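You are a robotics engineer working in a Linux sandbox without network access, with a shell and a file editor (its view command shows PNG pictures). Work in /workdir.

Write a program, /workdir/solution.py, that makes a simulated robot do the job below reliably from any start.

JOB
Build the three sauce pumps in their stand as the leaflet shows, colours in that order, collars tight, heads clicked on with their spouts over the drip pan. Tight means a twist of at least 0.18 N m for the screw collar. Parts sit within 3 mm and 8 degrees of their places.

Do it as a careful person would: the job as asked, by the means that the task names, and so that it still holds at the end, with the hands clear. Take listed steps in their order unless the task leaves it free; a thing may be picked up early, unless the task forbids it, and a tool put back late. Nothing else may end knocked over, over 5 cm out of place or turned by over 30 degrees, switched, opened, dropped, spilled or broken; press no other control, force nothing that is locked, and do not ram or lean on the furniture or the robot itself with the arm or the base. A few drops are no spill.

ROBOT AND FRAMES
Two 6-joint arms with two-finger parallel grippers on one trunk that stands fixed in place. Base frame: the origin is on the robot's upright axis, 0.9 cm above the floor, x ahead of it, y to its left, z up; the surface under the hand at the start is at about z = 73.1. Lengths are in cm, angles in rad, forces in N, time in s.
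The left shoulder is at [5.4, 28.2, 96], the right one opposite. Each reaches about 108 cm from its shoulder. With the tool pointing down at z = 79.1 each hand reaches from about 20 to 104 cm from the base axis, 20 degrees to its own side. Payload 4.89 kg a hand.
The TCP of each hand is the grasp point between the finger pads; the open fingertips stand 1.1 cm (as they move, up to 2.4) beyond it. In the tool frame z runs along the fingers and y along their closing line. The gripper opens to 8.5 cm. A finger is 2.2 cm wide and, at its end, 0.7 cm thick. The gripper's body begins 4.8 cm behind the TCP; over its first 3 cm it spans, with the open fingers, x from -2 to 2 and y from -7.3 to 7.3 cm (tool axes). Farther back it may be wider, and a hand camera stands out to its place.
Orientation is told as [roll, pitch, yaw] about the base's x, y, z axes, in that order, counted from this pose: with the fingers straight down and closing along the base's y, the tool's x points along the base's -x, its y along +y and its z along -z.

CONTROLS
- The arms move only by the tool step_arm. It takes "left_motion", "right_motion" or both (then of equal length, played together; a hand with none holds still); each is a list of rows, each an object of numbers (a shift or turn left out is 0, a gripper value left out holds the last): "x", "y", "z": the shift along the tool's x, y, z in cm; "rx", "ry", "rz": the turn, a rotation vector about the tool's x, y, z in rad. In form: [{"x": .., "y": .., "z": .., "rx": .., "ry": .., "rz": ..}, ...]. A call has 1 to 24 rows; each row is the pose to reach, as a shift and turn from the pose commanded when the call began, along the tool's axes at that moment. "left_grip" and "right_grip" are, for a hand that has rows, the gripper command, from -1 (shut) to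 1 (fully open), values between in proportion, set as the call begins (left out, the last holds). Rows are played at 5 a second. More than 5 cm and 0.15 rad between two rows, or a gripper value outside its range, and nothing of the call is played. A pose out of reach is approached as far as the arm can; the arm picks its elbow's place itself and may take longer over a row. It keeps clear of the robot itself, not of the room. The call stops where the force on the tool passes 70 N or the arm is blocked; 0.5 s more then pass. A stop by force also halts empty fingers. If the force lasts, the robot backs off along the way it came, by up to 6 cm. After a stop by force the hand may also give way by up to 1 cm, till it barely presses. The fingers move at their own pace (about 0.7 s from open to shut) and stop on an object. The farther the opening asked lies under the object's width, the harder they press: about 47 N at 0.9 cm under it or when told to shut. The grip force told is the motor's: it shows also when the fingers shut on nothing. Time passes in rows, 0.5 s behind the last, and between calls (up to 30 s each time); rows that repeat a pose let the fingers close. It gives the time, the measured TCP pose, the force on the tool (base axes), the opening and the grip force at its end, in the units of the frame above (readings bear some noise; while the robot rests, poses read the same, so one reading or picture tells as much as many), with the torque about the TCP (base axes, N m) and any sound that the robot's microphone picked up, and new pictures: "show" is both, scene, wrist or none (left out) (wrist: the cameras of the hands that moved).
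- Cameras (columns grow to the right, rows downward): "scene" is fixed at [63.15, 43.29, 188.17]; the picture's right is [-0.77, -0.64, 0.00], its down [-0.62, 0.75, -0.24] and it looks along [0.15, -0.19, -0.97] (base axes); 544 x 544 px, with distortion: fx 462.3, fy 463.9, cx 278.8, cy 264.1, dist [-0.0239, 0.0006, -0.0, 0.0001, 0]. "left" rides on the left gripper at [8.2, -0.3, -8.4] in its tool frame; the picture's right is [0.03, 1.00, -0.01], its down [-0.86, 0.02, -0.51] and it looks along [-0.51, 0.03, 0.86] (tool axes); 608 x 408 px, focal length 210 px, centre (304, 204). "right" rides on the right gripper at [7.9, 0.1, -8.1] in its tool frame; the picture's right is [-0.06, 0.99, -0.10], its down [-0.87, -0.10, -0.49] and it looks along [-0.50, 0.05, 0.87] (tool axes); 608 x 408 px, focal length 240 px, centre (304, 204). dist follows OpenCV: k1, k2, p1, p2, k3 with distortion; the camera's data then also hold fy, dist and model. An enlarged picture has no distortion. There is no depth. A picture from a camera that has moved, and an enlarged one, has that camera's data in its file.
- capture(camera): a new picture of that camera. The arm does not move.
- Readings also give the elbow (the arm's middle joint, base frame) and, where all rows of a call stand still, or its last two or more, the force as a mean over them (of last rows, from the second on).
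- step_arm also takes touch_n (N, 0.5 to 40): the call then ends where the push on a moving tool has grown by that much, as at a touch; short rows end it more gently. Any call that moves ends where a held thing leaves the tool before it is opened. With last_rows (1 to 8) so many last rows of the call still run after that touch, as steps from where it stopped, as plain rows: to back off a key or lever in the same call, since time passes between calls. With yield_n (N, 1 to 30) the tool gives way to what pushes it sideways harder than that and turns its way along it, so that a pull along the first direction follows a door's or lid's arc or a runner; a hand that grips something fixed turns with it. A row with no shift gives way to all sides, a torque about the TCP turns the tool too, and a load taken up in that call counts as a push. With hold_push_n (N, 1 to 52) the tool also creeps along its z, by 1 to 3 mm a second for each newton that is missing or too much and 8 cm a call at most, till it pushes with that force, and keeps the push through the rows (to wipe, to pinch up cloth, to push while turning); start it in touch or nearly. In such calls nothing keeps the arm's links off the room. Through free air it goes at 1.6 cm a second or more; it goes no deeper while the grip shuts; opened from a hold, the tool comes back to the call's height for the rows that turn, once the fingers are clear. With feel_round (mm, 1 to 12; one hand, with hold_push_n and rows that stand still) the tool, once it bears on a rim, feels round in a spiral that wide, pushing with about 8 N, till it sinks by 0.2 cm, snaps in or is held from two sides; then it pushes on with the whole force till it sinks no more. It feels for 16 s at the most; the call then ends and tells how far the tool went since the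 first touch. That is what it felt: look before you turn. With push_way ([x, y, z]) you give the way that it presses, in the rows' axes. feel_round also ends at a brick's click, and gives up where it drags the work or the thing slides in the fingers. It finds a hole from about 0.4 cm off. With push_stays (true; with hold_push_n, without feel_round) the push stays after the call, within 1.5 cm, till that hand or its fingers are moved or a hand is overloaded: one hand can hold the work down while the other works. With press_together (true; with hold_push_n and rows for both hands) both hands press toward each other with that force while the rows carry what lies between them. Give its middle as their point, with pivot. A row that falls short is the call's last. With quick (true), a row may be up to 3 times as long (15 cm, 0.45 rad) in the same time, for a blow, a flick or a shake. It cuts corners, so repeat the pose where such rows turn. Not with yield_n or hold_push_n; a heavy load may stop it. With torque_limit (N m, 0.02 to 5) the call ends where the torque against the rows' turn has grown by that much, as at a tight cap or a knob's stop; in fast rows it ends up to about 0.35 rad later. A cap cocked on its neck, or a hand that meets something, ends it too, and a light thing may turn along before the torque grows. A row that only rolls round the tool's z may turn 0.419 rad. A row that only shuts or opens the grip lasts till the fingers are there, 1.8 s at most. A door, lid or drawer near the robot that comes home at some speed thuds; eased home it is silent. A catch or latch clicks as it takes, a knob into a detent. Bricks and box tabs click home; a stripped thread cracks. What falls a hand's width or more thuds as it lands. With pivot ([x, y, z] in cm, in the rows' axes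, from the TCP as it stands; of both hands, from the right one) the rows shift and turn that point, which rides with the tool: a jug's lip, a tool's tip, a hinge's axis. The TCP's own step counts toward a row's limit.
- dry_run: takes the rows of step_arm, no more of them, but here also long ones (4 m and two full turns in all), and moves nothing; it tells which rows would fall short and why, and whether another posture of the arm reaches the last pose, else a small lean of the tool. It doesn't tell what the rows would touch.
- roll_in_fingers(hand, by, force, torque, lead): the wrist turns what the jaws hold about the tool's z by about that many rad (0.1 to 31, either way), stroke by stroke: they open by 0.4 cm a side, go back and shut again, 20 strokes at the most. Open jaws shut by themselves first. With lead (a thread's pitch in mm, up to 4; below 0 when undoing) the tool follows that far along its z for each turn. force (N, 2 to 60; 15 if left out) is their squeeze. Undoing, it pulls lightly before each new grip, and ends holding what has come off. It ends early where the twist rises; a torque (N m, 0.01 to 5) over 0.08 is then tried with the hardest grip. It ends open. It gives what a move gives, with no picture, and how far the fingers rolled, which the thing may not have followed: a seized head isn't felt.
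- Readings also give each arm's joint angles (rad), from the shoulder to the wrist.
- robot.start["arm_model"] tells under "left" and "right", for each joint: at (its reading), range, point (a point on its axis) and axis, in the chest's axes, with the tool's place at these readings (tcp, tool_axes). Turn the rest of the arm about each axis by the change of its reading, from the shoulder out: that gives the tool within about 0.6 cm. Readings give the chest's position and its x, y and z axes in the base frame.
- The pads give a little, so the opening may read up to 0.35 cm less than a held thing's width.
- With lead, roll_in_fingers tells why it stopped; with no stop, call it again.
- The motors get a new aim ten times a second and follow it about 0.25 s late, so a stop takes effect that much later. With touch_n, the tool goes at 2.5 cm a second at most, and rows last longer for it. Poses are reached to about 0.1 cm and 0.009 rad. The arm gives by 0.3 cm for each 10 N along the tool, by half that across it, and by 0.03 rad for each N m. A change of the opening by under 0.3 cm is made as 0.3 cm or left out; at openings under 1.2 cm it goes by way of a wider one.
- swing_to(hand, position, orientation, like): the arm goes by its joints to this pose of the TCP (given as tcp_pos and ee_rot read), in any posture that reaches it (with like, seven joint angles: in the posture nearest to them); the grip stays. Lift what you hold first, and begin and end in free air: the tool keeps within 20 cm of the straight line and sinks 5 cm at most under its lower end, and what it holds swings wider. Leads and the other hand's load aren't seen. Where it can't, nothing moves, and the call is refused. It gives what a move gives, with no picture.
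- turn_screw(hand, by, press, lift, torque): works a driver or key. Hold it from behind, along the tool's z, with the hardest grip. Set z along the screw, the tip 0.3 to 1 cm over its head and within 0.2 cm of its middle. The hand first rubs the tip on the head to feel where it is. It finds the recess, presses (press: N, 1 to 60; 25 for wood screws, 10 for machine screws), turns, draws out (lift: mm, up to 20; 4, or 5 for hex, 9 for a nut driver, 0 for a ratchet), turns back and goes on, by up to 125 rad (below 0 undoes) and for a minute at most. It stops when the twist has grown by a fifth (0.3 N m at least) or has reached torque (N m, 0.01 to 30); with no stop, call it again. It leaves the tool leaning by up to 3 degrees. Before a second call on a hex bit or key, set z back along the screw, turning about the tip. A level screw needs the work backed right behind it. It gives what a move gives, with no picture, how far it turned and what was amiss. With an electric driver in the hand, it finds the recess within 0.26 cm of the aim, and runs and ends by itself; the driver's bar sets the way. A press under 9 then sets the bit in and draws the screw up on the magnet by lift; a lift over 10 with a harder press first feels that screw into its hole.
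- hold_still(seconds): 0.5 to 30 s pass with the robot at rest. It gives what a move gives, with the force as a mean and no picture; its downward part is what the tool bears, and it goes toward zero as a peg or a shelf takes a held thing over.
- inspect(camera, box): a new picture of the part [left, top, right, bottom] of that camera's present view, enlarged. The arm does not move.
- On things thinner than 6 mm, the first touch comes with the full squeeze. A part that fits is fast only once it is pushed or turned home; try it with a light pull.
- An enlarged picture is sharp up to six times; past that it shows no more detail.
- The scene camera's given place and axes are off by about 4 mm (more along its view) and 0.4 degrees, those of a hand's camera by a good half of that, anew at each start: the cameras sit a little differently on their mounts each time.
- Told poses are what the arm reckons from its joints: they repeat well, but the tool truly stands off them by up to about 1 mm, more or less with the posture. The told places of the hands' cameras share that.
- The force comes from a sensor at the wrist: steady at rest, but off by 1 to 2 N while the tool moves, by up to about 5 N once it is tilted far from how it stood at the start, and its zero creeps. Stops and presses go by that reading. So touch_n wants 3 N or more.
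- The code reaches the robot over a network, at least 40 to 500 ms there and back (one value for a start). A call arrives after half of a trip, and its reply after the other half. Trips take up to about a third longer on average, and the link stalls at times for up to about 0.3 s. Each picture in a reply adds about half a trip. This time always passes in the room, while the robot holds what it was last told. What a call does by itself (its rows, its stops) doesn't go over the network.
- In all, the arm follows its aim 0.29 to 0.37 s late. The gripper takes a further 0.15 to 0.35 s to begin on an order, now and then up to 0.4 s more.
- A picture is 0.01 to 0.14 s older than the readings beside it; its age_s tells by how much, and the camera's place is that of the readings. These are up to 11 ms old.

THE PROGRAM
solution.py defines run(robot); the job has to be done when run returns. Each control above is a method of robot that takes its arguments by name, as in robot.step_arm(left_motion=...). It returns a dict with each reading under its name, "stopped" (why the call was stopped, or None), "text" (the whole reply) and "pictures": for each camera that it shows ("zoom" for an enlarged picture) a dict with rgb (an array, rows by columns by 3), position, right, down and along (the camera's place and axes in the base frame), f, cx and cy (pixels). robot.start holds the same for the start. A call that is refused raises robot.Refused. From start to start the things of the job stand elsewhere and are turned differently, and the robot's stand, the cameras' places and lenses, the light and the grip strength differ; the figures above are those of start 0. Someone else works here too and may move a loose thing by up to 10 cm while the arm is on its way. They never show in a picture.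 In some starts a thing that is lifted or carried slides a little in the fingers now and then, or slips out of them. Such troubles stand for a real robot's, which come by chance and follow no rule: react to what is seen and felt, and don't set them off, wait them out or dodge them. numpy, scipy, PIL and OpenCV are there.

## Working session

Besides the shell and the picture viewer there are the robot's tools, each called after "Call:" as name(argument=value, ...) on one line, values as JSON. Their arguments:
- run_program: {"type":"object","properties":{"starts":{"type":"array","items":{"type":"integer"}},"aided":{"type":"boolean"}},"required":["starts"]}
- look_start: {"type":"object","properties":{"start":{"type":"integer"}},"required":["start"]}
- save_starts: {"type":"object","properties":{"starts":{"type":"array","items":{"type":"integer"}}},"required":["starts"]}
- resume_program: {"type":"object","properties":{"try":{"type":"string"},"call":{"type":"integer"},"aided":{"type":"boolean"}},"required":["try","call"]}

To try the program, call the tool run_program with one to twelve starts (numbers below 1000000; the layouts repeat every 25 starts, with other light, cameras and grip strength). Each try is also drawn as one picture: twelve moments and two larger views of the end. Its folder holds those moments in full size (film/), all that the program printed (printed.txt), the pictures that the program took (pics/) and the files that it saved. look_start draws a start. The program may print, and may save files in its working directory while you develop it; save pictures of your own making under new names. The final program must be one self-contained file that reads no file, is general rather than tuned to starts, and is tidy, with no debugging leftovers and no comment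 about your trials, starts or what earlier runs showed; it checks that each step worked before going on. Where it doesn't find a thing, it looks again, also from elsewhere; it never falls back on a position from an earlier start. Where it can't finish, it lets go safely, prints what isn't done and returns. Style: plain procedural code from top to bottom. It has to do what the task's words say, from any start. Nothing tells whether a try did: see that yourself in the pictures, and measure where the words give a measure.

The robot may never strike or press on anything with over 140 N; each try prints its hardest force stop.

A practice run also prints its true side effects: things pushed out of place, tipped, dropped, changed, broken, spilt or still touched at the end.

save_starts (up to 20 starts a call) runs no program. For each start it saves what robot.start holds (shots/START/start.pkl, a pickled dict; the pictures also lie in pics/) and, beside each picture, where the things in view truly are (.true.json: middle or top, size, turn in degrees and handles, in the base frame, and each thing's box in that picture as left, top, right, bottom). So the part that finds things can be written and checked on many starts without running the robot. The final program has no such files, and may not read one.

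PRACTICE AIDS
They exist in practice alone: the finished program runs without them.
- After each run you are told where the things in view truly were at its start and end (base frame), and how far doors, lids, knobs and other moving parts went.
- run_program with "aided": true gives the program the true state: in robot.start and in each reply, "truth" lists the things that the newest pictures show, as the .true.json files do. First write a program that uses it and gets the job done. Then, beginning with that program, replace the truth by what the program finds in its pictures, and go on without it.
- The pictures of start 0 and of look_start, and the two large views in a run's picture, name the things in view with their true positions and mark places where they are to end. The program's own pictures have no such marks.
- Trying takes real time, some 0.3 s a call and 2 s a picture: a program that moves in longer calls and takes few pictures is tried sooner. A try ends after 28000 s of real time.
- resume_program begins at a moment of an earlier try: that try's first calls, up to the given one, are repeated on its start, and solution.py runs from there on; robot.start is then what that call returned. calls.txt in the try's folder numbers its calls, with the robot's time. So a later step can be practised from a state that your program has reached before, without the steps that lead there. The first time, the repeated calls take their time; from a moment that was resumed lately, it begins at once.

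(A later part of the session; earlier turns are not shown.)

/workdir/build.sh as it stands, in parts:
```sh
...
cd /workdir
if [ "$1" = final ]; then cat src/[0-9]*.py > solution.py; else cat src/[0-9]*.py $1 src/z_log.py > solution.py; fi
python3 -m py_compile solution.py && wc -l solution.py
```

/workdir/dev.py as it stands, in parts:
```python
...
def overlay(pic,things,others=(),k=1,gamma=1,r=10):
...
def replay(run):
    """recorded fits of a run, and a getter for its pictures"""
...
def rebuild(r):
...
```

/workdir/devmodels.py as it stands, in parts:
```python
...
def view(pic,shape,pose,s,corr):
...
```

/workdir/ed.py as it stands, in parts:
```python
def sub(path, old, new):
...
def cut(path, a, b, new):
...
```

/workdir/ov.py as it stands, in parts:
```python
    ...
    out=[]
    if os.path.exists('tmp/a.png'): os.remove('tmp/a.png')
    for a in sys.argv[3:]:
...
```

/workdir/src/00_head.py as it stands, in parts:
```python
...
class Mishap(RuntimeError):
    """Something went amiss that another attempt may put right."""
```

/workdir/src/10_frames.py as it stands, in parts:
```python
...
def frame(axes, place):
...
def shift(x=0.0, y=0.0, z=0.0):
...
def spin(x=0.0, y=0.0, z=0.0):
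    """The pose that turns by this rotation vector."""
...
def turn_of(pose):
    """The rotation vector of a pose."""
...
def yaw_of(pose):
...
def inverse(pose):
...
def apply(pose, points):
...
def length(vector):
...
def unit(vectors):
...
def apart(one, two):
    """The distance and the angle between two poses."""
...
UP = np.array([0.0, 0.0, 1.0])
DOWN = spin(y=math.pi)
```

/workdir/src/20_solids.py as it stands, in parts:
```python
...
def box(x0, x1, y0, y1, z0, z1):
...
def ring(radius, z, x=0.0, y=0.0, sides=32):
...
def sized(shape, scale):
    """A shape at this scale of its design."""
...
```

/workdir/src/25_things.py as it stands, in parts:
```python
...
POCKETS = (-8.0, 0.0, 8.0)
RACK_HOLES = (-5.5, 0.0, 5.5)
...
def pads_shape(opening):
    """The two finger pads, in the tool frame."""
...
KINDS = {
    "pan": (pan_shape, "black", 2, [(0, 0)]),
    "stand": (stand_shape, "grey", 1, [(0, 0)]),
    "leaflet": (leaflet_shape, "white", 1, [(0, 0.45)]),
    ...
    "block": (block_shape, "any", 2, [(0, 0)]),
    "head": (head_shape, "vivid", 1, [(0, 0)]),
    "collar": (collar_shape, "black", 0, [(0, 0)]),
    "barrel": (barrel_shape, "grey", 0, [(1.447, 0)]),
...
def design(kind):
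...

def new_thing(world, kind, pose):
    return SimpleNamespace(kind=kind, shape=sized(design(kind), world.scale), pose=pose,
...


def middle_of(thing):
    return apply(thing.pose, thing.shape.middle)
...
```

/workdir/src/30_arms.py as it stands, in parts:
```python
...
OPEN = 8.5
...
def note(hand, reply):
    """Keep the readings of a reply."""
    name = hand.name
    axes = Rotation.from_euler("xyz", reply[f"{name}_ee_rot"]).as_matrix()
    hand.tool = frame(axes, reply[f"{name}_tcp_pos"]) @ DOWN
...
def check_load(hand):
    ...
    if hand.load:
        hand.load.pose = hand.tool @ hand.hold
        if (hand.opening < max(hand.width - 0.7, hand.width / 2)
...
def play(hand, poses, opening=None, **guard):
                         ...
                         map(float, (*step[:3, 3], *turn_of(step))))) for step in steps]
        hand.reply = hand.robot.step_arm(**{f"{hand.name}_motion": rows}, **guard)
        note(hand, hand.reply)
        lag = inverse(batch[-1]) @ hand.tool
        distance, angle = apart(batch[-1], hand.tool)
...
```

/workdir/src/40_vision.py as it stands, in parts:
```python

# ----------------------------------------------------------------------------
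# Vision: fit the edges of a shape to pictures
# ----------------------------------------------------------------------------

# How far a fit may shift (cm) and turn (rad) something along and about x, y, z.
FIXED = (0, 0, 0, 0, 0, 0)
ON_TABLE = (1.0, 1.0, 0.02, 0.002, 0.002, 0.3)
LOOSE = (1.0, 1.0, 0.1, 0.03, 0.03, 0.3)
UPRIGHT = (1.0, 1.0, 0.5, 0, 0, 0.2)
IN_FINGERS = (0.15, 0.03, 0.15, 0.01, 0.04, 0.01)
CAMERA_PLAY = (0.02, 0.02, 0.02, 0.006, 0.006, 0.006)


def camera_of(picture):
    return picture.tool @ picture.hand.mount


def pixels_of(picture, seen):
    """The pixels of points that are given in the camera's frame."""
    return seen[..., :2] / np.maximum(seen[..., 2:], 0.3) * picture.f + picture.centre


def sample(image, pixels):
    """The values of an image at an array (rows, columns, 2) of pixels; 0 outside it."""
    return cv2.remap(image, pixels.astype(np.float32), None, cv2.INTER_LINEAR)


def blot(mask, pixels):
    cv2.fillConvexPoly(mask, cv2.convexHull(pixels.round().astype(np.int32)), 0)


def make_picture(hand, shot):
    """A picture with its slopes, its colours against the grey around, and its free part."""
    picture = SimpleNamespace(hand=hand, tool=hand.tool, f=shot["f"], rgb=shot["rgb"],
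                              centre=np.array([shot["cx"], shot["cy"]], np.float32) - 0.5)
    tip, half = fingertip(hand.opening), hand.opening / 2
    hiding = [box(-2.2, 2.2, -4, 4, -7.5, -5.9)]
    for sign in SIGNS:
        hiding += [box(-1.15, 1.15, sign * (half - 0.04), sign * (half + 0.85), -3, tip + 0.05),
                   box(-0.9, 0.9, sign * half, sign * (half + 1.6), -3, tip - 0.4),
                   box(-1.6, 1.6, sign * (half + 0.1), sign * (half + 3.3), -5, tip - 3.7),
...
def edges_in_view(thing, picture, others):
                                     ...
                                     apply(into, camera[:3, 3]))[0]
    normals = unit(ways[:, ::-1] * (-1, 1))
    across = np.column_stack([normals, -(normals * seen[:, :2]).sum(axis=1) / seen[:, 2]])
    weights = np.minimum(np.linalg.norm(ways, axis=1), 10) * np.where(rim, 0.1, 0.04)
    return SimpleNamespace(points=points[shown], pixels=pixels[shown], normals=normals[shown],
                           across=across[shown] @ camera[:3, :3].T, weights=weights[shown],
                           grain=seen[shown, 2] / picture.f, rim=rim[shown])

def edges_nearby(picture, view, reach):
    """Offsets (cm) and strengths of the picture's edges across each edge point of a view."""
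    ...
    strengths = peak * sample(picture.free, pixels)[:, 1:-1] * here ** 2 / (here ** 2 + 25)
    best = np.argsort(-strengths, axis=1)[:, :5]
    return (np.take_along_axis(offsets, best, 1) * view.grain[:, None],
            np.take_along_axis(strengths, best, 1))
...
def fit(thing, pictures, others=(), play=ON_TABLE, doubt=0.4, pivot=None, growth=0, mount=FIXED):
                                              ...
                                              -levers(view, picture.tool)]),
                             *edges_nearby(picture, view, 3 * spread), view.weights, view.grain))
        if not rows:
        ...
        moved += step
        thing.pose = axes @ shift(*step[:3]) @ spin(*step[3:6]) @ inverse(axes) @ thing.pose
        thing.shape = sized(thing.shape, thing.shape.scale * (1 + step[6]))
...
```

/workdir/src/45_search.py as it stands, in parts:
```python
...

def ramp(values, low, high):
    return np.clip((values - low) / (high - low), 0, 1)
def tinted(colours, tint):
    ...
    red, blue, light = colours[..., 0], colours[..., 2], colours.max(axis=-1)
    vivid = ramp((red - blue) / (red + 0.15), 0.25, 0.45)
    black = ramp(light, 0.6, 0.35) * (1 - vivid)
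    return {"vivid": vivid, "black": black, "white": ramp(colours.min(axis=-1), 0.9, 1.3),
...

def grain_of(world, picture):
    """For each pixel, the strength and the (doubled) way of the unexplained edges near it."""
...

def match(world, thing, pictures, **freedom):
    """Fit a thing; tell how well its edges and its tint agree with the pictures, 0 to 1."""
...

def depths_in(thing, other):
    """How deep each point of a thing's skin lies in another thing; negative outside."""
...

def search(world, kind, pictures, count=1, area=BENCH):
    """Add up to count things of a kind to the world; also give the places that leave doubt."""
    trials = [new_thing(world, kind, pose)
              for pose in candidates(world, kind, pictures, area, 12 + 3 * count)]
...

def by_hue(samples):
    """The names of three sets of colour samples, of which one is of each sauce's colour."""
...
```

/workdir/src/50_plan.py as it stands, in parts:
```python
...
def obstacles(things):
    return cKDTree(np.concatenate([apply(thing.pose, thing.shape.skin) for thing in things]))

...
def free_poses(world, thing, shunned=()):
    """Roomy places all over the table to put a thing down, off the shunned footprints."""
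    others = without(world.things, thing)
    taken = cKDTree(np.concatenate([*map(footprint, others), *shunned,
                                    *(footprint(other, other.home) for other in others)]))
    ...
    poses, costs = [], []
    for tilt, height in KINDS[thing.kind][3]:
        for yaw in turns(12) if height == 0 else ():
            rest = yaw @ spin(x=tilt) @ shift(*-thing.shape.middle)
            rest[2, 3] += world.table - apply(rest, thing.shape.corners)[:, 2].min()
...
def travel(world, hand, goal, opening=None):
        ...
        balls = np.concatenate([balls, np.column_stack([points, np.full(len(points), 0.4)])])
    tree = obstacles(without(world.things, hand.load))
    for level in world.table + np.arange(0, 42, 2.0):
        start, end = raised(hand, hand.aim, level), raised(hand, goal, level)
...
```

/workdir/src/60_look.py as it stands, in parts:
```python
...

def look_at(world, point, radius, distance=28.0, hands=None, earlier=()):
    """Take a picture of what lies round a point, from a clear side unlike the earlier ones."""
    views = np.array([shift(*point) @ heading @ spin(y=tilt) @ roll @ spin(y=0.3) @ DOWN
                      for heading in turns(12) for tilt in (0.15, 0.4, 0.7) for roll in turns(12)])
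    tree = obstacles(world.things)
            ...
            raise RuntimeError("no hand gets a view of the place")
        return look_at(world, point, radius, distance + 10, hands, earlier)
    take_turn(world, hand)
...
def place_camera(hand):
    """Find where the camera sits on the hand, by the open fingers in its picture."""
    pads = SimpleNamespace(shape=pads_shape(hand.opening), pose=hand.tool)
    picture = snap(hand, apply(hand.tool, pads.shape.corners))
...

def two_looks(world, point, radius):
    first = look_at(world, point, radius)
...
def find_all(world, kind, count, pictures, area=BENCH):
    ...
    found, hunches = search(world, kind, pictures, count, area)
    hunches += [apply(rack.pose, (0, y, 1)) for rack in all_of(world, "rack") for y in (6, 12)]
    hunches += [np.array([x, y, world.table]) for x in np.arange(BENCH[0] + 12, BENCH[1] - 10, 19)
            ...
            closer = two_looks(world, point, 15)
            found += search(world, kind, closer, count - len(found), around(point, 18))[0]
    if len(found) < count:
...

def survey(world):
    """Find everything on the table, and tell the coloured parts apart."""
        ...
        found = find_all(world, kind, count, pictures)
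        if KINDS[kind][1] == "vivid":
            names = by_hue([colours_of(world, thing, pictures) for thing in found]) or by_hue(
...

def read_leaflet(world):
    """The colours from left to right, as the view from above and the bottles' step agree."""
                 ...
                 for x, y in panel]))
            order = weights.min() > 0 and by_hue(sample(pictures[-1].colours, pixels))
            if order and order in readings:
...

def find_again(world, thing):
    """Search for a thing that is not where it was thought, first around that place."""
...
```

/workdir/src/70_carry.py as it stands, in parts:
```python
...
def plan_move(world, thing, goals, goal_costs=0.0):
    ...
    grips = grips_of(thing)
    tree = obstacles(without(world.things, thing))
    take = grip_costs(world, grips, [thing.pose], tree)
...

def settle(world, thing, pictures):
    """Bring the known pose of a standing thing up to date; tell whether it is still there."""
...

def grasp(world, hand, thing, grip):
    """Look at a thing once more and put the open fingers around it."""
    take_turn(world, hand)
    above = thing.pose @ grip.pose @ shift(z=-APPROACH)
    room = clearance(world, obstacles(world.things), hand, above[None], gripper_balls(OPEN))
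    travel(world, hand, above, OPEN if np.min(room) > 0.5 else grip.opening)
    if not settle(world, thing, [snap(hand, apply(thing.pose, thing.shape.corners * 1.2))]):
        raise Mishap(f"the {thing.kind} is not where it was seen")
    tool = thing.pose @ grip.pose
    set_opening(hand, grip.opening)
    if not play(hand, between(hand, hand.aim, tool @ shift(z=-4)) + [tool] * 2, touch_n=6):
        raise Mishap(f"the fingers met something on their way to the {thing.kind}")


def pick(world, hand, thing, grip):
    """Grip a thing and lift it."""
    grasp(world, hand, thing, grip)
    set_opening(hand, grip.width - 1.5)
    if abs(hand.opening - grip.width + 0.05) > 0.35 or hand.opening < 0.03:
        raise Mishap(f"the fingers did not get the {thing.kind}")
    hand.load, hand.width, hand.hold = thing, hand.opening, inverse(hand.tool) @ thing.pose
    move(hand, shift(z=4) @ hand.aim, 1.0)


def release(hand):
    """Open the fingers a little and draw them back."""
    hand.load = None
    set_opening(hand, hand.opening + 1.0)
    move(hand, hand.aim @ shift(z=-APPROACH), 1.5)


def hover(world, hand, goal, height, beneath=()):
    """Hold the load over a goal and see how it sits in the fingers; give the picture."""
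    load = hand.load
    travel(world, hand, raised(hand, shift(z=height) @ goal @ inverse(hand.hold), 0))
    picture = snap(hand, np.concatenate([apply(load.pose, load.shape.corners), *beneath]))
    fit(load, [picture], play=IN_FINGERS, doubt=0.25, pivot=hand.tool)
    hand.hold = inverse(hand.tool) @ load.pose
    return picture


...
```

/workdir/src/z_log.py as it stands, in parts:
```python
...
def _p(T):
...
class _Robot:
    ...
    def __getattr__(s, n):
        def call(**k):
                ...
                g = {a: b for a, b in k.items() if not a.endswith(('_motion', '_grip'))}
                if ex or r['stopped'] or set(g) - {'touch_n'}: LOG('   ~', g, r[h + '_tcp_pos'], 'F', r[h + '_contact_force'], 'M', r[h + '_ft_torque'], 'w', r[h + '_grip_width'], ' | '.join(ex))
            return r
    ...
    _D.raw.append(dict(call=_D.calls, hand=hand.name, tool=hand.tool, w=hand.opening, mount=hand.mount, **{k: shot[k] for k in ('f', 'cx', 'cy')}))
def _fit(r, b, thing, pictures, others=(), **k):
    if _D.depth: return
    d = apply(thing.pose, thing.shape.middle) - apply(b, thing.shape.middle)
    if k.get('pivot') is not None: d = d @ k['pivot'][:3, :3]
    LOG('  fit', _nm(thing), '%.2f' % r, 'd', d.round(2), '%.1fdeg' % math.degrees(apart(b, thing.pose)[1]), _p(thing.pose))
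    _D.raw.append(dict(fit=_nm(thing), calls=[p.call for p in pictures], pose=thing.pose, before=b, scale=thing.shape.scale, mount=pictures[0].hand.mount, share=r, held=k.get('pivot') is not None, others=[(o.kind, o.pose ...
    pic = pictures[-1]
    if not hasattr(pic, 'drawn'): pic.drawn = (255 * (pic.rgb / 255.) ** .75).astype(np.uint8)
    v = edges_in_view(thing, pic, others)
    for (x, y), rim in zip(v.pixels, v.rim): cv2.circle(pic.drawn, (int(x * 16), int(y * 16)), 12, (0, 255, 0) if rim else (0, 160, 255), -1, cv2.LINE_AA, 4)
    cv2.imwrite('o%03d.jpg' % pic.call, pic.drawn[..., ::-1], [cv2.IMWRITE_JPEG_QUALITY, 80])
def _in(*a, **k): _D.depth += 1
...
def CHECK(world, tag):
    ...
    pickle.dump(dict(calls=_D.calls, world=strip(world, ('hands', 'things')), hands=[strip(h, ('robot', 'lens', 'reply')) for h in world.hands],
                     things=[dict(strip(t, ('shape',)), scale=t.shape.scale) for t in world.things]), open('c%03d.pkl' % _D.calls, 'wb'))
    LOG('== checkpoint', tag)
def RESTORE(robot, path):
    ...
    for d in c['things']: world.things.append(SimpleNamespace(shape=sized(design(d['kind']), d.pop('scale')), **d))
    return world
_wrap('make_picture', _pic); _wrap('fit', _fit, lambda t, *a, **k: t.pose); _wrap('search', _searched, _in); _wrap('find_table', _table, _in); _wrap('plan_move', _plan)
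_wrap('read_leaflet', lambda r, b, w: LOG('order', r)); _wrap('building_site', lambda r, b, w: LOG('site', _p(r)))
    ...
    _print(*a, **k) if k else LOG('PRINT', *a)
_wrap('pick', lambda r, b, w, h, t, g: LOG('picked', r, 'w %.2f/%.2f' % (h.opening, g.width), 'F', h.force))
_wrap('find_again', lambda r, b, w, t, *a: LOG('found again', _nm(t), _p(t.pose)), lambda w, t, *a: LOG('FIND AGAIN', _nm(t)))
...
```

```bash
cd /workdir && python3 - <<'EOF'
from ed import *
# ---- things
cut('25_things.py','def new_thing','def middle_of','''def new_thing(world, kind, pose, hue=None):
    return SimpleNamespace(kind=kind, shape=sized(design(kind), world.scale), tint=KINDS[kind][1],
                           pose=pose, parts=[], hue=hue, colour=None, pump=None, home=None)


def place(thing, pose):
    """Give a thing a new pose; the parts that it holds go along."""
    for part in thing.parts:
        place(part, pose @ inverse(thing.pose) @ part.pose)
    thing.pose = pose


def family(thing):
    """A thing with all that it holds."""
    return [thing] + [member for part in thing.parts for member in family(part)] if thing else []


def detach(world, part):
    for thing in world.things:
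        thing.parts = without(thing.parts, part)


''')
sub('25_things.py','"head": (head_shape, "vivid", 1, [(0, 0)]),','"head": (head_shape, "vivid", 1, [(0, 0), (math.pi, 0)]),')
sub('25_things.py','"collar": (collar_shape, "black", 0, [(0, 0)]),','"collar": (collar_shape, "black", 0, [(0, 0), (math.pi / 2, 0), (math.pi, 0)]),')
# ---- arms
sub('30_arms.py','hand.load.pose = hand.tool @ hand.hold','place(hand.load, hand.tool @ hand.hold)')
sub('30_arms.py','''    name = hand.name
''','''    name, hand.reply = hand.name, reply
    hand.clicks += any(sound in reply["text"].partition("heard")[2] for sound in ("snap", "click"))
''')
sub('30_arms.py','''        hand.reply = hand.robot.step_arm(**{f"{hand.name}_motion": rows}, **guard)
        note(hand, hand.reply)
''','''        note(hand, hand.robot.step_arm(**{f"{hand.name}_motion": rows}, **guard))
''')
# ---- vision
sub('40_vision.py','IN_FINGERS = (0.15, 0.03, 0.15, 0.01, 0.04, 0.01)','''IN_FINGERS = (0.15, 0.03, 0.15, 0.01, 0.04, 0.02)
IN_PLACE = (0.3, 0.3, 0.03, 0, 0, 0.01)
FREE = (0.5, 0.5, 0.5, 0.05, 0.05, 0.1)''')
sub('40_vision.py','''    normals = unit(ways[:, ::-1] * (-1, 1))
    across = np.column_stack([normals, -(normals * seen[:, :2]).sum(axis=1) / seen[:, 2]])
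''','''    normals = unit(ways[:, ::-1] * (-1, 1))
    across = np.column_stack([normals, -(normals * seen[:, :2]).sum(axis=1) / seen[:, 2]])
    outward = (thing.shape.one + thing.shape.two)[index] @ thing.pose[:3, :3].T @ camera[:3, :3]
    across *= np.copysign(1, (across * outward).sum(axis=1, keepdims=True))
''')
sub('40_vision.py','pixels=pixels[shown], normals=normals[shown],','pixels=pixels[shown], normals=across[shown, :2],')
sub('40_vision.py','def edges_nearby(picture, view, reach):','def edges_nearby(picture, view, reach, tint):')
sub('40_vision.py','''    best = np.argsort(-strengths, axis=1)[:, :5]
''','''    if tint in ("vivid", "black"):
        inside = sample(picture.colours, pixels[:, 1:-1] - 2.5 * view.normals[:, None])
        strengths *= 1 - 0.9 * view.rim[:, None] * (1 - tinted(inside, tint)) ** 2
    best = np.argsort(-strengths, axis=1)[:, :5]
''')
sub('40_vision.py','*edges_nearby(picture, view, 3 * spread), view.weights, view.grain))','''*edges_nearby(picture, view, 3 * spread, thing.tint),
                             view.weights, view.grain))''')
sub('40_vision.py','thing.pose = axes @ shift(*step[:3]) @ spin(*step[3:6]) @ inverse(axes) @ thing.pose','place(thing, axes @ shift(*step[:3]) @ spin(*step[3:6]) @ inverse(axes) @ thing.pose)')
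s=open('src/45_search.py').read(); i=s.index('def ramp'); j=s.index('def grain_of'); blk=s[i:j]
open('src/45_search.py','w').write(s[:i]+s[j:])
blk=blk.replace('(red + 0.15), 0.25, 0.45','(red + 0.5), 0.22, 0.36').replace('ramp(light, 0.6, 0.35)','ramp(light, 0.7, 0.4)')
sub('40_vision.py','def make_picture',blk+'def make_picture')
open('src/40_vision.py','a').write('''

def refit(thing, pictures, others, play, pivot=None):
    """Fit a thing close to where it is thought to be, unless it fits clearly better farther off."""
    start, best, best_pose = thing.pose, -1.0, None
    for doubt in (0.12, 0.35, 0.9):
        place(thing, start)
        share = fit(thing, pictures, others, np.multiply(play, max(1, doubt / 0.3)), doubt, pivot)
        if share > best + 0.04:
            best, best_pose = share, thing.pose
    place(thing, best_pose)
    return best
''')
# ---- search
cut('45_search.py','def match','def depths_in','''def hue_of(colours):
    """The hue of the vivid ones among colours: about 0 for red and 1 for yellow."""
    red, green, blue = colours[tinted(colours, "vivid") > 0.5].T
    return float(np.median((green - blue) / (red - blue))) if len(red) > 4 else math.nan


def colouring(world, thing, pictures):
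    """How well the colours agree where the pictures should show a thing, 0 to 1."""
    colours = colours_of(world, thing, pictures)
    if thing.hue is not None and not abs(hue_of(colours) - thing.hue) < 0.22:
        return 0.0
    return float(ramp(tinted(colours, thing.tint).sum() / (len(colours) + 50), 0.0, 0.45))


def match(world, thing, pictures, **freedom):
    """Fit a thing; tell how well its edges and its colours agree with the pictures, 0 to 1."""
    return fit(thing, pictures, world.things, **freedom) * colouring(world, thing, pictures)


''')
sub('45_search.py','def search(world, kind, pictures, count=1, area=BENCH):','def search(world, kind, pictures, count=1, area=BENCH, hue=None):')
sub('45_search.py','trials = [new_thing(world, kind, pose)','trials = [new_thing(world, kind, pose, hue)')
cut('45_search.py','def by_hue',None,'''def by_hue(hues):
    """The names of three hues, of which one is each sauce's; None if they are too alike."""
    if np.diff(np.sort(hues)).min() > 0.08:
        return [("red", "brown", "yellow")[rank] for rank in np.argsort(np.argsort(hues))]
    return None
''')
# ---- plan
sub('50_plan.py','''    others = without(world.things, thing)
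    taken''','''    others = without(world.things, *family(thing))
    taken''')
sub('50_plan.py','''    for tilt, height in KINDS[thing.kind][3]:
        for yaw in turns(12) if height == 0 else ():
''','''    for tilt in [tilt for tilt, height in KINDS[thing.kind][3] if height == 0][:1]:
        for yaw in turns(12):
''')
sub('50_plan.py','''    tree = obstacles(without(world.things, hand.load))
    for level in world.table + np.arange(0, 42, 2.0):''','''    tree = obstacles(without(world.things, *family(hand.load)))
    for level in world.table + np.arange(0 if hand.load else 16, 42, 2.0):''')
sub('50_plan.py','''    return cKDTree(np.concatenate([apply(thing.pose, thing.shape.skin) for thing in things]))''','''    return cKDTree(np.concatenate([np.empty((0, 3))]
                                  + [apply(thing.pose, thing.shape.skin) for thing in things]))''')
# ---- look
sub('60_look.py','shape=pads_shape(hand.opening), pose=hand.tool)','shape=pads_shape(hand.opening), pose=hand.tool, tint="any", parts=[])')
sub('60_look.py','''def look_at(world, point, radius, distance=28.0, hands=None, earlier=()):''','''def look_at(world, point, radius, distance=28.0, hands=None, earlier=(), slants=(0.15, 0.4, 0.7)):''')
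sub('60_look.py','''heading @ spin(y=tilt) @ roll @ spin(y=0.3) @ DOWN
                      for heading in turns(12) for tilt in (0.15, 0.4, 0.7) for roll''','''heading @ spin(y=slant) @ roll @ spin(y=0.3) @ DOWN
                      for heading in turns(12) for slant in slants for roll''')
sub('60_look.py','distance + 10, hands, earlier)','distance + 10, hands, earlier, slants)')
cut('60_look.py','def two_looks','    hunches += [apply(rack','''def two_looks(world, point, radius, **how):
    first = look_at(world, point, radius, **how)
    return [first, look_at(world, point, radius, hands=[first.hand], earlier=[first], **how)]


def find_all(world, kind, count, pictures, area=BENCH, hue=None):
    """Find so many things of a kind; look closer where there is doubt, and at last everywhere."""
    found, hunches = search(world, kind, pictures, count, area, hue)
''')
sub('60_look.py','count - len(found), around(point, 18))[0]','count - len(found), around(point, 18), hue)[0]')
cut('60_look.py','        if KINDS[kind][1] == "vivid":','def read_leaflet','''        if found[0].tint == "vivid":
            name_colours(world, found, pictures)
        if kind == "plate":
            x, y, _ = np.mean([thing.pose[:3, 3] for thing in found], axis=0)
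            block = new_thing(world, "block", shift(x, y, world.table) @ spin(z=yaw_of(found[0].pose)))
            match(world, block, pictures)
            block.parts = found
            world.things.append(block)
        if kind == "rack":
            rack = found[0]
            rack.parts = [new_thing(world, "plunger", rack.pose @ shift(x * world.scale, 0, 0.48))
                          for x in RACK_HOLES]
            world.things += rack.parts


''')
sub('60_look.py','def survey(','''def name_colours(world, parts, pictures):
    """Tell three coloured parts apart, by a closer look if need be."""
    hues = [hue_of(colours_of(world, part, pictures)) for part in parts]
    if not by_hue(hues):
        hues = [hue_of(colours_of(world, part, two_looks(world, middle_of(part), 12)))
                for part in parts]
    if not by_hue(hues):
        raise RuntimeError(f"the colours of the {parts[0].kind}s can't be told apart")
    for part, hue, name in zip(parts, hues, by_hue(hues)):
        part.hue, part.colour = hue, name


def survey(''')
sub('60_look.py','by_hue(sample(pictures[-1].colours, pixels))','by_hue([*map(hue_of, sample(pictures[-1].colours, pixels))])')
cut('60_look.py','def find_again',None,'''def still_there(world, thing, pictures, play=LOOSE):
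    """Bring the known pose of a thing up to date; tell whether it is seen there."""
    before = thing.pose
    if refit(thing, pictures, world.things, play) * colouring(world, thing, pictures) > 0.42:
        return True
    place(thing, before)
    return False


def find_again(world, thing, guesses=()):
    """Search for a thing that may have moved: at some likely poses, nearby, and then all over."""
    point = middle_of(thing)
    point[2] = min(point[2], world.table + 4)
    pictures = two_looks(world, point, 18, distance=32)
    for holder in all_of(world, "rack") + all_of(world, "block"):
        if without(holder.parts, thing) != holder.parts and not still_there(world, holder, pictures):
            return find_again(world, holder)
    for pose in [thing.pose, *guesses]:
        place(thing, pose)
        if still_there(world, thing, pictures, FREE):
            return None
    known, world.things = world.things, without(world.things, *family(thing))
    try:
        return place(thing, find_all(world, thing.kind, 1, pictures, around(point, 25), thing.hue)[0].pose)
    finally:
        world.things = known
''')
sub('60_look.py','if without(holder.parts, thing) != holder.parts and not','if any(part is thing for part in holder.parts) and not')
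# ---- carry
sub('70_carry.py','tree = obstacles(without(world.things, thing))','tree = obstacles(without(world.things, *family(thing)))')
cut('70_carry.py','def settle',None,'''def grasp(world, hand, thing, grip):
    """Look at a thing once more and shut the fingers on it."""
    take_turn(world, hand)
    above = thing.pose @ grip.pose @ shift(z=-APPROACH)
    room = clearance(world, obstacles(world.things), hand, above[None], gripper_balls(OPEN))
    travel(world, hand, above, OPEN if np.min(room) > 0.5 else grip.opening)
    if not still_there(world, thing, [snap(hand, apply(thing.pose, thing.shape.corners * 1.2))]):
        raise Mishap(f"the {thing.kind} is not where it was seen")
    tool = thing.pose @ grip.pose
    set_opening(hand, grip.opening)
    if not play(hand, between(hand, hand.aim, tool @ shift(z=-4)) + [tool] * 2, touch_n=6):
        raise Mishap(f"the fingers met something on their way to the {thing.kind}")
    set_opening(hand, grip.width - 1.5)
    if abs(hand.opening - grip.width) > 0.35 or hand.opening < 0.1:
        raise Mishap(f"the fingers did not get the {thing.kind}")
    detach(world, thing)
    hand.load, hand.width, hand.hold = thing, hand.opening, inverse(hand.tool) @ thing.pose


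def lift(world, hand):
    """Lift the load, and draw it out from under whatever stands over it."""
    move(hand, shift(z=3.5) @ hand.aim, 1.0)
    points = apply(hand.load.pose, hand.load.shape.skin)
    others = obstacles(without(world.things, *family(hand.load))).data
    roof = cKDTree(others[others[:, 2] > points[:, 2].max(), :2])
    covered = points[roof.query(points[:, :2])[0] < 0.5, :2]
    if len(covered):
        way = unit(hand.tool[:2, 3] - covered.mean(axis=0))
        move(hand, shift(*way * (np.ptp(covered @ way) + 1.5)) @ hand.aim, touch_n=6)


def release(hand):
    """Open the fingers a little and draw them back."""
    hand.load = None
    set_opening(hand, hand.opening + 1.0)
    move(hand, hand.aim @ shift(z=-APPROACH), 1.5)


def hover(world, hand, goal, height, beneath=()):
    """Hold the load over a goal and see how it sits in the fingers; give the picture."""
    load = hand.load
    travel(world, hand, raised(hand, shift(z=height) @ goal @ inverse(hand.hold), 0))
    picture = snap(hand, np.concatenate([apply(load.pose, load.shape.corners), *beneath]))
    if refit(load, [picture], family(load), IN_FINGERS, hand.tool) < 0.35:
        raise Mishap(f"the {load.kind} is askew in the fingers")
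    hand.hold = inverse(hand.tool) @ load.pose
    return picture


def set_down(hand, goal):
    """Lower the load till it bears at a goal, and let go of it."""
    tool = goal @ inverse(hand.hold)
    if move(hand, shift(z=0.8) @ tool, 0.5, touch_n=6):
        move(hand, shift(z=-0.2) @ tool, 0.15, touch_n=5)
    release(hand)


def put_down(world, hand, goal):
    hover(world, hand, goal, 3.5)
    set_down(hand, goal)


def give_up_load(world, hand, origin):
    """After a mishap, put back what the hand still holds, and get the hand clear."""
    try:
        if hand.load:
            travel(world, hand, raised(hand, shift(z=3.5) @ origin @ inverse(hand.hold), 0))
            return set_down(hand, origin)
    except Mishap as mishap:
        print(mishap)
    return release(hand)


def make_room(world, thing):
    """Move the neighbour aside that keeps the hands from a thing."""
    movable = [other for other in without(world.things, thing) if other.pump is None
               and other.kind not in ("stand", "leaflet", "block", "plate", "plunger")]
    movable.sort(key=lambda other: length(middle_of(other) - middle_of(thing)) - other.shape.size)
    choices = sorted(([other] for other in movable[:5]), key=lambda one: one[0].kind == "rack")
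    for gone in choices + [movable[:3]]:
        tree = obstacles(without(world.things, thing, *sum(map(family, gone), [])))
        if np.isfinite(grip_costs(world, grips_of(thing), [thing.pose], tree).min()):
            if gone[0].kind == "rack" and gone[0].home is None:
                gone[0].home = gone[0].pose
            zone = [np.array(ring(radius, 0))[:, :2] + middle_of(thing)[:2] for radius in (4, 8)]
            return carry(world, gone[0], *free_poses(world, gone[0], zone))
    raise RuntimeError(f"the {thing.kind} can't be reached")


def carry(world, thing, goals, goal_costs=0.0, finish=put_down):
    """Bring a thing to one of the goals; after a mishap, find it and begin again."""
    for _ in range(10):
        plan, origin = plan_move(world, thing, goals, goal_costs), thing.pose
        if not plan:
            make_room(world, thing)
            continue
        try:
            grasp(world, plan.hand, thing, plan.grip)
            origin = thing.pose
            lift(world, plan.hand)
            if plan.final:
                return finish(world, plan.hand, plan.goal)
            put_down(world, plan.hand, plan.goal)
        except Mishap as mishap:
            print(f"{mishap}; trying again")
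            give_up_load(world, plan.hand, origin)
            find_again(world, thing, [origin, plan.goal])
    raise RuntimeError(f"the {thing.kind} could not be brought to its place")
''')
open('src/80_job.py','w').write('''

# ----------------------------------------------------------------------------
# Building a part in
# ----------------------------------------------------------------------------

# The leaflet's steps in their order: each kind's place in the stand (y, z), how far above that it
# first meets its counterpart, what it is lined up with, and the pushes that may take it home.
STEPS = {
    "plate": (-0.08, 2.52, 1.68, "stand", (5,)),
    "pan": (-4.46, 0.72, 0.85, "stand", (5,)),
    "bottle": (3.55, 0.74, 4.26, "stand", (8,)),
    "barrel": (3.55, 2.27, 9.55, "bottle", (8, 16)),
    "plunger": (3.55, 9.95, 3.42, "barrel", (20, 30, 40, 50)),
    "collar": (3.55, 10.7, 6.75, "barrel", (8,)),
    "head": (3.55, 16.18, 1.27, "collar", (14, 20, 26, 33, 41, 50)),
}
THREAD = 0.96
TWIST = 0.3


def holder_of(world, part):
    return next(thing for thing in all_of(world, STEPS[part.kind][3])
                if thing.kind == "stand" or thing.pump == part.pump)


def place_of(world, part, near=None):
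    """Where a part belongs; of the turns that look alike, the one nearest to a pose."""
    y, z = STEPS[part.kind][:2]
    pose = all_of(world, "stand")[0].pose @ shift(*np.multiply((POCKETS[part.pump], y, z), world.scale))
    if holder_of(world, part).kind != "stand":
        pose[:2, 3] = holder_of(world, part).pose[:2, 3]
    order = KINDS[part.kind][2] or 360
    turn = yaw_of(inverse(pose) @ (part.pose if near is None else near))
    return pose @ spin(z=round(turn * order / math.tau) * math.tau / order)


def height_of(world, part):
    """How high a part is above its place."""
    return part.pose[2, 3] - place_of(world, part)[2, 3]


def line_up(world, hand, goal):
    """Hold a part over its place and measure both; give the tool's pose with the part home."""
    part, holder = hand.load, holder_of(world, hand.load)
    depth = STEPS[part.kind][2] * world.scale
    for _ in range(3):
        before = goal @ inverse(hand.hold)
        mouth = apply(goal, box(-4, 4, -4, 4, min(depth - 3, 0), depth))
        picture = hover(world, hand, goal, depth + 3, [mouth])
        if refit(holder, [picture], world.things, IN_PLACE) < 0.3:
            raise Mishap(f"the {holder.kind} is not seen under the {part.kind}")
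        goal = place_of(world, part, goal)
        distance, angle = apart(before, goal @ inverse(hand.hold))
        if distance < 0.3 and angle < 0.04:
            break
    return goal @ inverse(hand.hold)


def lower_in(world, hand, tool):
    """Lower a part toward its place till it bears; a plate passes in front of the stand's wall."""
    depth = STEPS[hand.load.kind][2] * world.scale
    ahead = -0.35 * all_of(world, "stand")[0].pose[:3, 1] * (hand.load.kind == "plate")
    path = [hand.aim]
    for offset, step in ((ahead + (depth + 2) * UP, 0.5), (ahead + (depth + 0.35) * UP, 0.4),
                         ((depth + 0.35) * UP, 0.2), ((depth - 0.4) * UP, 0.1),
                         (0.4 * UP, 0.3), (-0.6 * UP, 0.1)):
        path += between(hand, path[-1], shift(*offset) @ tool, step)
    play(hand, path[1:], touch_n=4)


def push(hand, force, **feeling):
    """Push the load straight down with a force."""
    way = [float(part) for part in -hand.aim[2, :3]]
    play(hand, [hand.aim] * 8, hold_push_n=force, push_way=way, **feeling)


def screw_on(world, hand):
    """Take the collar anew along its axis and turn it till the twist rises."""
    collar, hand.load = hand.load, None
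    set_opening(hand, hand.width + 0.8)
    seat = place_of(world, collar)
    tool = frame(np.eye(3), seat[:3, 3]) @ spin(z=yaw_of(hand.tool @ spin(z=math.pi / 2)) - math.pi / 2)
    move(hand, shift(z=height_of(world, collar) + 0.4 + fingertip(hand.width)) @ tool @ DOWN, 0.5)
    for _ in range(3):
        note(hand, hand.robot.roll_in_fingers(hand=hand.name, by=20, force=25, torque=TWIST, lead=3.8))
        hand.aim = hand.tool
        if "torque asked" in hand.reply["text"]:
            place(collar, seat)
            return True
    return False


def drive_home(world, hand):
    """Push the held part in till it sinks no more or clicks, screw a collar tight, and let go."""
    part, clicks = hand.load, hand.clicks
    for force in STEPS[part.kind][4]:
        for _ in range(6):
            before = height_of(world, part)
            push(hand, force)
            sinking = -0.5 < height_of(world, part) < before - 0.12
            if hand.clicks > clicks or not sinking:
                break
        if hand.clicks > clicks or (part.kind != "head" and height_of(world, part) < 0.2):
            break
    if part.kind == "collar":
        part.fast = screw_on(world, hand)
    else:
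        part.fast = part.kind != "head" or hand.clicks > clicks
    release(hand)


def put_in(world, hand, goal):
    """Start a part into its counterpart, feeling for the opening if need be, and drive it home."""
    part = hand.load
    depth = STEPS[part.kind][2] * world.scale
    entered = {"plunger": depth - 0.4, "head": depth - 0.3, "collar": THREAD + 0.5}.get(part.kind, 0.5)
    for attempt in range(3):
        lower_in(world, hand, line_up(world, hand, goal))
        if height_of(world, part) > entered and part.kind != "plate":
            push(hand, min(STEPS[part.kind][4][0], 14))
        if entered < height_of(world, part) < depth + 0.45:
            push(hand, min(STEPS[part.kind][4][0], 14), feel_round=2 + attempt)
        if height_of(world, part) < entered:
            return drive_home(world, hand)
        move(hand, shift(z=depth + 2 - height_of(world, part)) @ hand.aim, 0.5)
    raise Mishap(f"the {part.kind} does not go in")


def has_entered(world, part):
    """Whether a part stands straight in or on its counterpart."""
    off = inverse(place_of(world, part)) @ part.pose
    return (length(off[:2, 3]) < 0.4 and off[2, 2] > 0.99
            and -0.5 < off[2, 3] < STEPS[part.kind][2] * world.scale - 0.2)


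def build_in(world, part):
    """Take a part to its place; one that has entered it already is only driven home."""
    goals = alike_poses(part, place_of(world, part))
    plan = has_entered(world, part) and plan_move(world, part, goals[:1])
    if not plan:
        return carry(world, part, goals, finish=put_in)
    grasp(world, plan.hand, part, plan.grip)
    tool = shift(z=height_of(world, part)) @ goals[0] @ inverse(plan.hand.hold)
    move(plan.hand, tool, torque_limit=0.4)
    return drive_home(world, plan.hand)


def misplaced(world, parts):
    """Look at the stand from two sides; give those of the parts that are not at their places."""
    point = np.mean([apply(place_of(world, part), part.shape.corners.max(axis=0) * UP)
                     for part in parts], axis=0)
    pictures = two_looks(world, point, 13, slants=(0.6, 0.8))
    wrong = []
    for part in parts:
        detach(world, part)
        last, seat = part.pose, place_of(world, part)
        place(part, seat)
        share = refit(part, pictures, world.things, SEATED)
        off = inverse(seat) @ part.pose
        if share > 0.4 and length(off[:3, 3]) < 0.3 and length(turn_of(off)) < 0.1:
            place(part, seat @ shift(*off[:2, 3]) @ spin(z=yaw_of(off)))
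            holder_of(world, part).parts.append(part)
        else:
            place(part, part.pose if share > 0.4 else last)
            wrong.append(part)
    return wrong


# ----------------------------------------------------------------------------
# The job
# ----------------------------------------------------------------------------

def building_site(world):
    """Where the stand should be, so that the fewest parts need to be moved twice."""
    stand = all_of(world, "stand")[0]
    others = without(world.things, stand)
    prints = [footprint(thing) for thing in others]
    takers = [(grip_costs(world, grips_of(thing), [thing.pose])[0] < 0.9).any(axis=1)
              if thing.kind in STEPS else np.ones(2, bool) for thing in others]
    prices = np.array([{"plate": 30, "plunger": 30, "pan": 1.5}.get(thing.kind, 1)
                       if thing.kind in STEPS else 100 for thing in others])
    half = stand.shape.corners[:, :2].max(axis=0)
    tops = np.array([shift(x * world.scale, 3.55 * world.scale, 27) @ DOWN for x in POCKETS])
    sites = [shift(x, y, world.table) @ spin(z=-math.pi / 2)
             for x in range(60, 90, 2) for y in range(-16, 40, 2)]
    costs = []
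    for site in sites:
        builders = np.array([posture(hand, site @ tops).stretch.max() < 79.5 for hand in world.hands])
        room = np.array([(np.abs((points - site[:2, 3]) @ site[:2, :2]) - half).max(axis=1).min()
                         for points in prints])
        margin = inside_table(world, apply(site, stand.shape.corners)[:, :2]).min()
        twice = np.maximum(ramp(room, 4, 2.5), ~(takers & builders).any(axis=1))
        costs.append(prices @ twice + 50 * (margin < -1) + ramp(margin, 5, -1)
                     + 3 * (not builders.all()))
    return sites[np.argmin(costs)]


def set_stand(world):
    """Clear a site that the arms reach, set the stand there and measure it."""
    stand = all_of(world, "stand")[0]
    site = building_site(world)
    ground = footprint(stand, site)
    for thing in without(world.things, stand):
        if cKDTree(ground).query(footprint(thing))[0].min() < 2.5:
            carry(world, thing, *free_poses(world, thing, [ground]))
    carry(world, stand, site[None])
    for hand in world.hands[::-1]:
        calibrate(world, hand, stand)


def next_part(world, kind, pump):
    """The part of a kind for a pump: that of its colour, or the one that is easiest to take."""
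    def difficulty(part):
        tree = obstacles(without(world.things, part))
        return grip_costs(world, grips_of(part), [part.pose], tree).min()

    return min((part for part in all_of(world, kind)
                if part.pump is None and part.colour in (None, world.order[pump])), key=difficulty)


def do_step(world, kind):
    """Build in all parts of a kind, and put right those that don't sit as they should."""
    for pump in (1,) if kind == "pan" else (0, 1, 2):
        part = next_part(world, kind, pump)
        part.pump = pump
        build_in(world, part)
    for _ in range(3):
        parts = all_of(world, kind)
        wrong = misplaced(world, parts)
        wrong += [part for part in without(parts, *wrong) if not part.fast]
        if not wrong:
            return
        for part in wrong:
            print(f"a {kind} is not home; trying again")
            find_again(world, part)
            build_in(world, part)
    raise RuntimeError(f"a {kind} is not home")


def new_world(robot):
    hands = []
    for name, side in (("left", 1), ("right", -1)):
        hand = SimpleNamespace(robot=robot, name=name, side=side, load=None, clicks=0)
        note(hand, robot.start)
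        shot = robot.capture(camera=name)["pictures"][name]
        axes = Rotation.from_matrix(np.transpose([shot["right"], shot["down"], shot["along"]]))
        hand.aim = hand.tool
        hand.mount = inverse(hand.tool) @ frame(axes.as_matrix(), shot["position"])
        hand.lens = make_picture(hand, shot)
        hands.append(hand)
    return SimpleNamespace(hands=hands, things=[], table=None, scale=0.96, border=None)


def run(robot):
    world = new_world(robot)
    steps = list(STEPS)
    survey(world)
    world.border = ConvexHull(np.concatenate([footprint(thing) for thing in world.things])).equations
    world.order = read_leaflet(world)
    set_stand(world)
    for kind in steps:
        do_step(world, kind)
    for rack in all_of(world, "rack"):
        if rack.home is not None:
            carry(world, rack, rack.home[None])
    for hand in world.hands:
        take_turn(world, hand)
''')
sub('40_vision.py','FREE = ','SEATED = (0.15, 0.15, 0.3, 0.003, 0.003, 0.1)\nFREE = ')
# ---- harness
s=open('src/z_log.py').read()
s=s.replace("def _fit(r, b, thing, pictures, others=(), **k):\n    if _D.depth: return\n","def _refit(r, b, thing, pictures, others, play, pivot=None):\n    _D.depth -= 1; _fit(r, b, thing, pictures, others, pivot=pivot, play=play)\ndef _fit(r, b, thing, pictures, others=(), *a, **k):\n    if _D.depth: return\n")
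s=s.replace("LOG('  fit', _nm(thing)","LOG('  held' if k.get('pivot') is not None else '  seat' if k.get('play') is SEATED else '  fit', _nm(thing)")
s=s.replace("_p(thing.pose))\n    _D.raw","_p(thing.pose), *(['hue %.2f/%.2f' % (hue_of(colours_of(_D.world, thing, pictures)), thing.hue)] if getattr(thing, 'hue', None) is not None else []))\n    _D.raw")
s=s.replace("held=k.get('pivot') is not None,","held=k.get('pivot') is not None, play=k.get('play'),")
s=s.replace("""    pic = pictures[-1]
    if not hasattr(pic, 'drawn'): pic.drawn = (255 * (pic.rgb / 255.) ** .75).astype(np.uint8)
    v = edges_in_view(thing, pic, others)
    for (x, y), rim in zip(v.pixels, v.rim): cv2.circle(pic.drawn, (int(x * 16), int(y * 16)), 12, (0, 255, 0) if rim else (0, 160, 255), -1, cv2.LINE_AA, 4)
    cv2.imwrite(""","""    for pic in pictures[-2:]:
      if not hasattr(pic, 'drawn'): pic.drawn = (255 * (pic.rgb / 255.) ** .75).astype(np.uint8)
      v = edges_in_view(thing, pic, others)
      for (x, y), rim in zip(v.pixels, v.rim): cv2.circle(pic.drawn, (int(x * 16), int(y * 16)), 12, (0, 255, 0) if rim else (0, 160, 255), -1, cv2.LINE_AA, 4)
      cv2.imwrite(""")
s=s.replace("things=[dict(strip(t, ('shape',)), scale=t.shape.scale) for t in world.things])","things=[dict(strip(t, ('shape',)), scale=t.shape.scale, parts=[[o is p for o in world.things].index(True) for p in t.parts]) for t in world.things])")
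s=s.replace("    return world\n_wrap('make_picture'","    for t in world.things: t.parts = [world.things[i] for i in t.parts]\n    return world\n_wrap('refit', _refit, lambda t, *a, **k: (_in(), t.pose)[1])\n_wrap('make_picture'")
s=s.replace("_wrap('pick', lambda r, b, w, h, t, g: LOG('picked', r, 'w %.2f/%.2f' % (h.opening, g.width), 'F', h.force))","""_wrap('grasp', lambda r, b, w, h, t, g: LOG('  grasped w %.2f/%.2f' % (h.opening, g.width)))
_wrap('lower_in', lambda r, b, w, h, t: LOG('  lowered', _nm(h.load), '%.2f' % height_of(w, h.load)))
_wrap('push', lambda r, b, h, f, **k: LOG('  pushed', f, k or '', '%.2f' % height_of(_D.world, h.load), 'F%.0f' % h.force[2], 'clicks', h.clicks))
def _chk(w, kind='stand'):
    h = w.hands[1]; move(h, h.aim); CHECK(w, kind)
_wrap('do_step', None, _chk); _wrap('set_stand', None, _chk)""")
s=s.replace("if ex or r['stopped'] or set(g) - {'touch_n'}:","ex = [l for l in ex if 'as much as was asked' not in l]\n                if ex:")
open('src/z_log.py','w').write(s)
EOF
./build.sh
cat > t4.py <<'EOF'
from dev import *
import sys
for run in sys.argv[1:]:
    R,pics,F=replay(run); out=[]
    for r in R:
        if not r['held']: continue
        t,O=rebuild(r); P=pics(r['calls']); s=refit(t,P,[],IN_FINGERS,P[0].tool)
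        d=(middle_of(t)-apply(r['before'],t.shape.middle))@P[0].tool[:3,:3]
        out.append('%d %s %.2f(%.2f) %s %.1f'%(P[0].call,r['fit'],s,r['share'],d.round(2),math.degrees(apart(r['before'],t.pose)[1])))
    print(run,' | '.join(out))
EOF
OMP_NUM_THREADS=1 python3 t4.py 012_start0 012_start6 013_start0
```

```text
1731 solution.py
012_start0 66 pan 0.79(0.83) [-0.03 -0.03 -0.02] 0.5 | 79 headY 0.85(0.85) [ 0.13 -0.03 -0.16] 0.2 | 92 collar 0.77(0.78) [ 0.05 -0.03 -0.08] 0.4 | 104 stand 0.71(0.71) [-0.03  0.02  0.04] 0.4 | 127 plateR 0.81(0.80) [-0.03 -0.03 -0.06] 0.4 | 147 plateB 0.80(0.79) [-0.01 -0.02 -0.05] 0.3 | 167 plateY 0.92(0.92) [-0.04  0.01 -0.03] 0.1 | 190 pan 0.80(0.77) [-0.09  0.09  0.16] 2.2 | 210 bottleR 0.74(0.76) [-0.06 -0.03  0.01] 1.1 | 229 bottleB 0.65(0.65) [-0.03  0.03  0.33] 0.8 | 248 bottleY 0.77(0.78) [-0.04 -0.05  0.06] 1.0 | 268 barrel 0.73(0.74) [ 0.01 -0.02  0.02] 0.6
012_start6 63 stand 0.68(0.68) [0.04 0.02 0.11] 0.5 | 85 plateB 0.86(0.75) [-0.05 -0.01 -0.04] 0.3 | 104 plateR 0.91(0.91) [-0.03 -0.01 -0.  ] 0.2 | 124 plateY 0.91(0.91) [-0.03  0.06 -0.03] 0.7 | 145 pan 0.65(0.62) [-0.16 -0.12 -0.26] 3.0 | 163 bottleB 0.65(0.70) [-0.07 -0.01  0.02] 1.1 | 181 bottleR 0.70(0.70) [-0.03  0.01 -0.08] 0.5 | 199 bottleY 0.76(0.76) [-0.05 -0.01  0.04] 1.3 | 219 barrel 0.84(0.84) [0.01 0.1  0.06] 1.7 | 231 barrel 0.76(0.76) [-0.05 -0.    0.07] 0.4 | 251 barrel 0.73(0.73) [-0.05  0.03  0.07] 0.4 | 263 barrel 0.75(0.68) [-0.07  0.    0.09] 1.8
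013_start0 271 barrel 0.77(0.78) [ 0.02  0.01 -0.02] 1.2 | 292 plunger 0.65(0.65) [-0.12  0.02  0.05] 1.7 | 319 collar 0.69(0.70) [ 0.02  0.06 -0.02] 0.4 | 341 headR 0.76(0.78) [ 0.    0.04 -0.03] 0.5 | 363 barrel 0.73(0.74) [-0.03  0.02  0.03] 0.4 | 385 plunger 0.62(0.63) [-0.11  0.    0.01] 1.4 | 405 collar 0.68(0.78) [ 0.04 -0.06 -0.1 ] 0.2 | 426 headB 0.87(0.88) [ 0.05  0.01 -0.01] 0.3 | 438 headB 0.75(0.76) [ 0.03  0.04 -0.04] 0.3
```

```bash
cd /workdir && cat > t5.py <<'EOF'
from dev import *
import sys
ims=[]
for run,c in (('012_start0',190),('012_start6',145),('013_start0',292),('012_start0',210)):
    R,pics,F=replay(run); r=[r for r in R if r['calls']==[c] and r['held']][0]
    t,O=rebuild(r); P=pics([c]); s=refit(t,P,[],IN_FINGERS,P[0].tool)
    print(c,(turn_of(inverse(P[0].tool)@t.pose@inverse(r['before'])@P[0].tool)*57.3).round(1))
    ims.append(overlay(P[0],[t],[],k=1.3,gamma=.55,r=10))
cv2.imwrite('tmp/a.png',np.vstack([np.hstack(ims[:2]),np.hstack(ims[2:])])[...,::-1])
EOF
python3 t5.py
```

```text
190 [-0.9 -1.9  0.7]
145 [ 0.8 -2.8 -0.2]
292 [-0.1 -1.6  0. ]
210 [ 0.4  1.1 -0.1]
```

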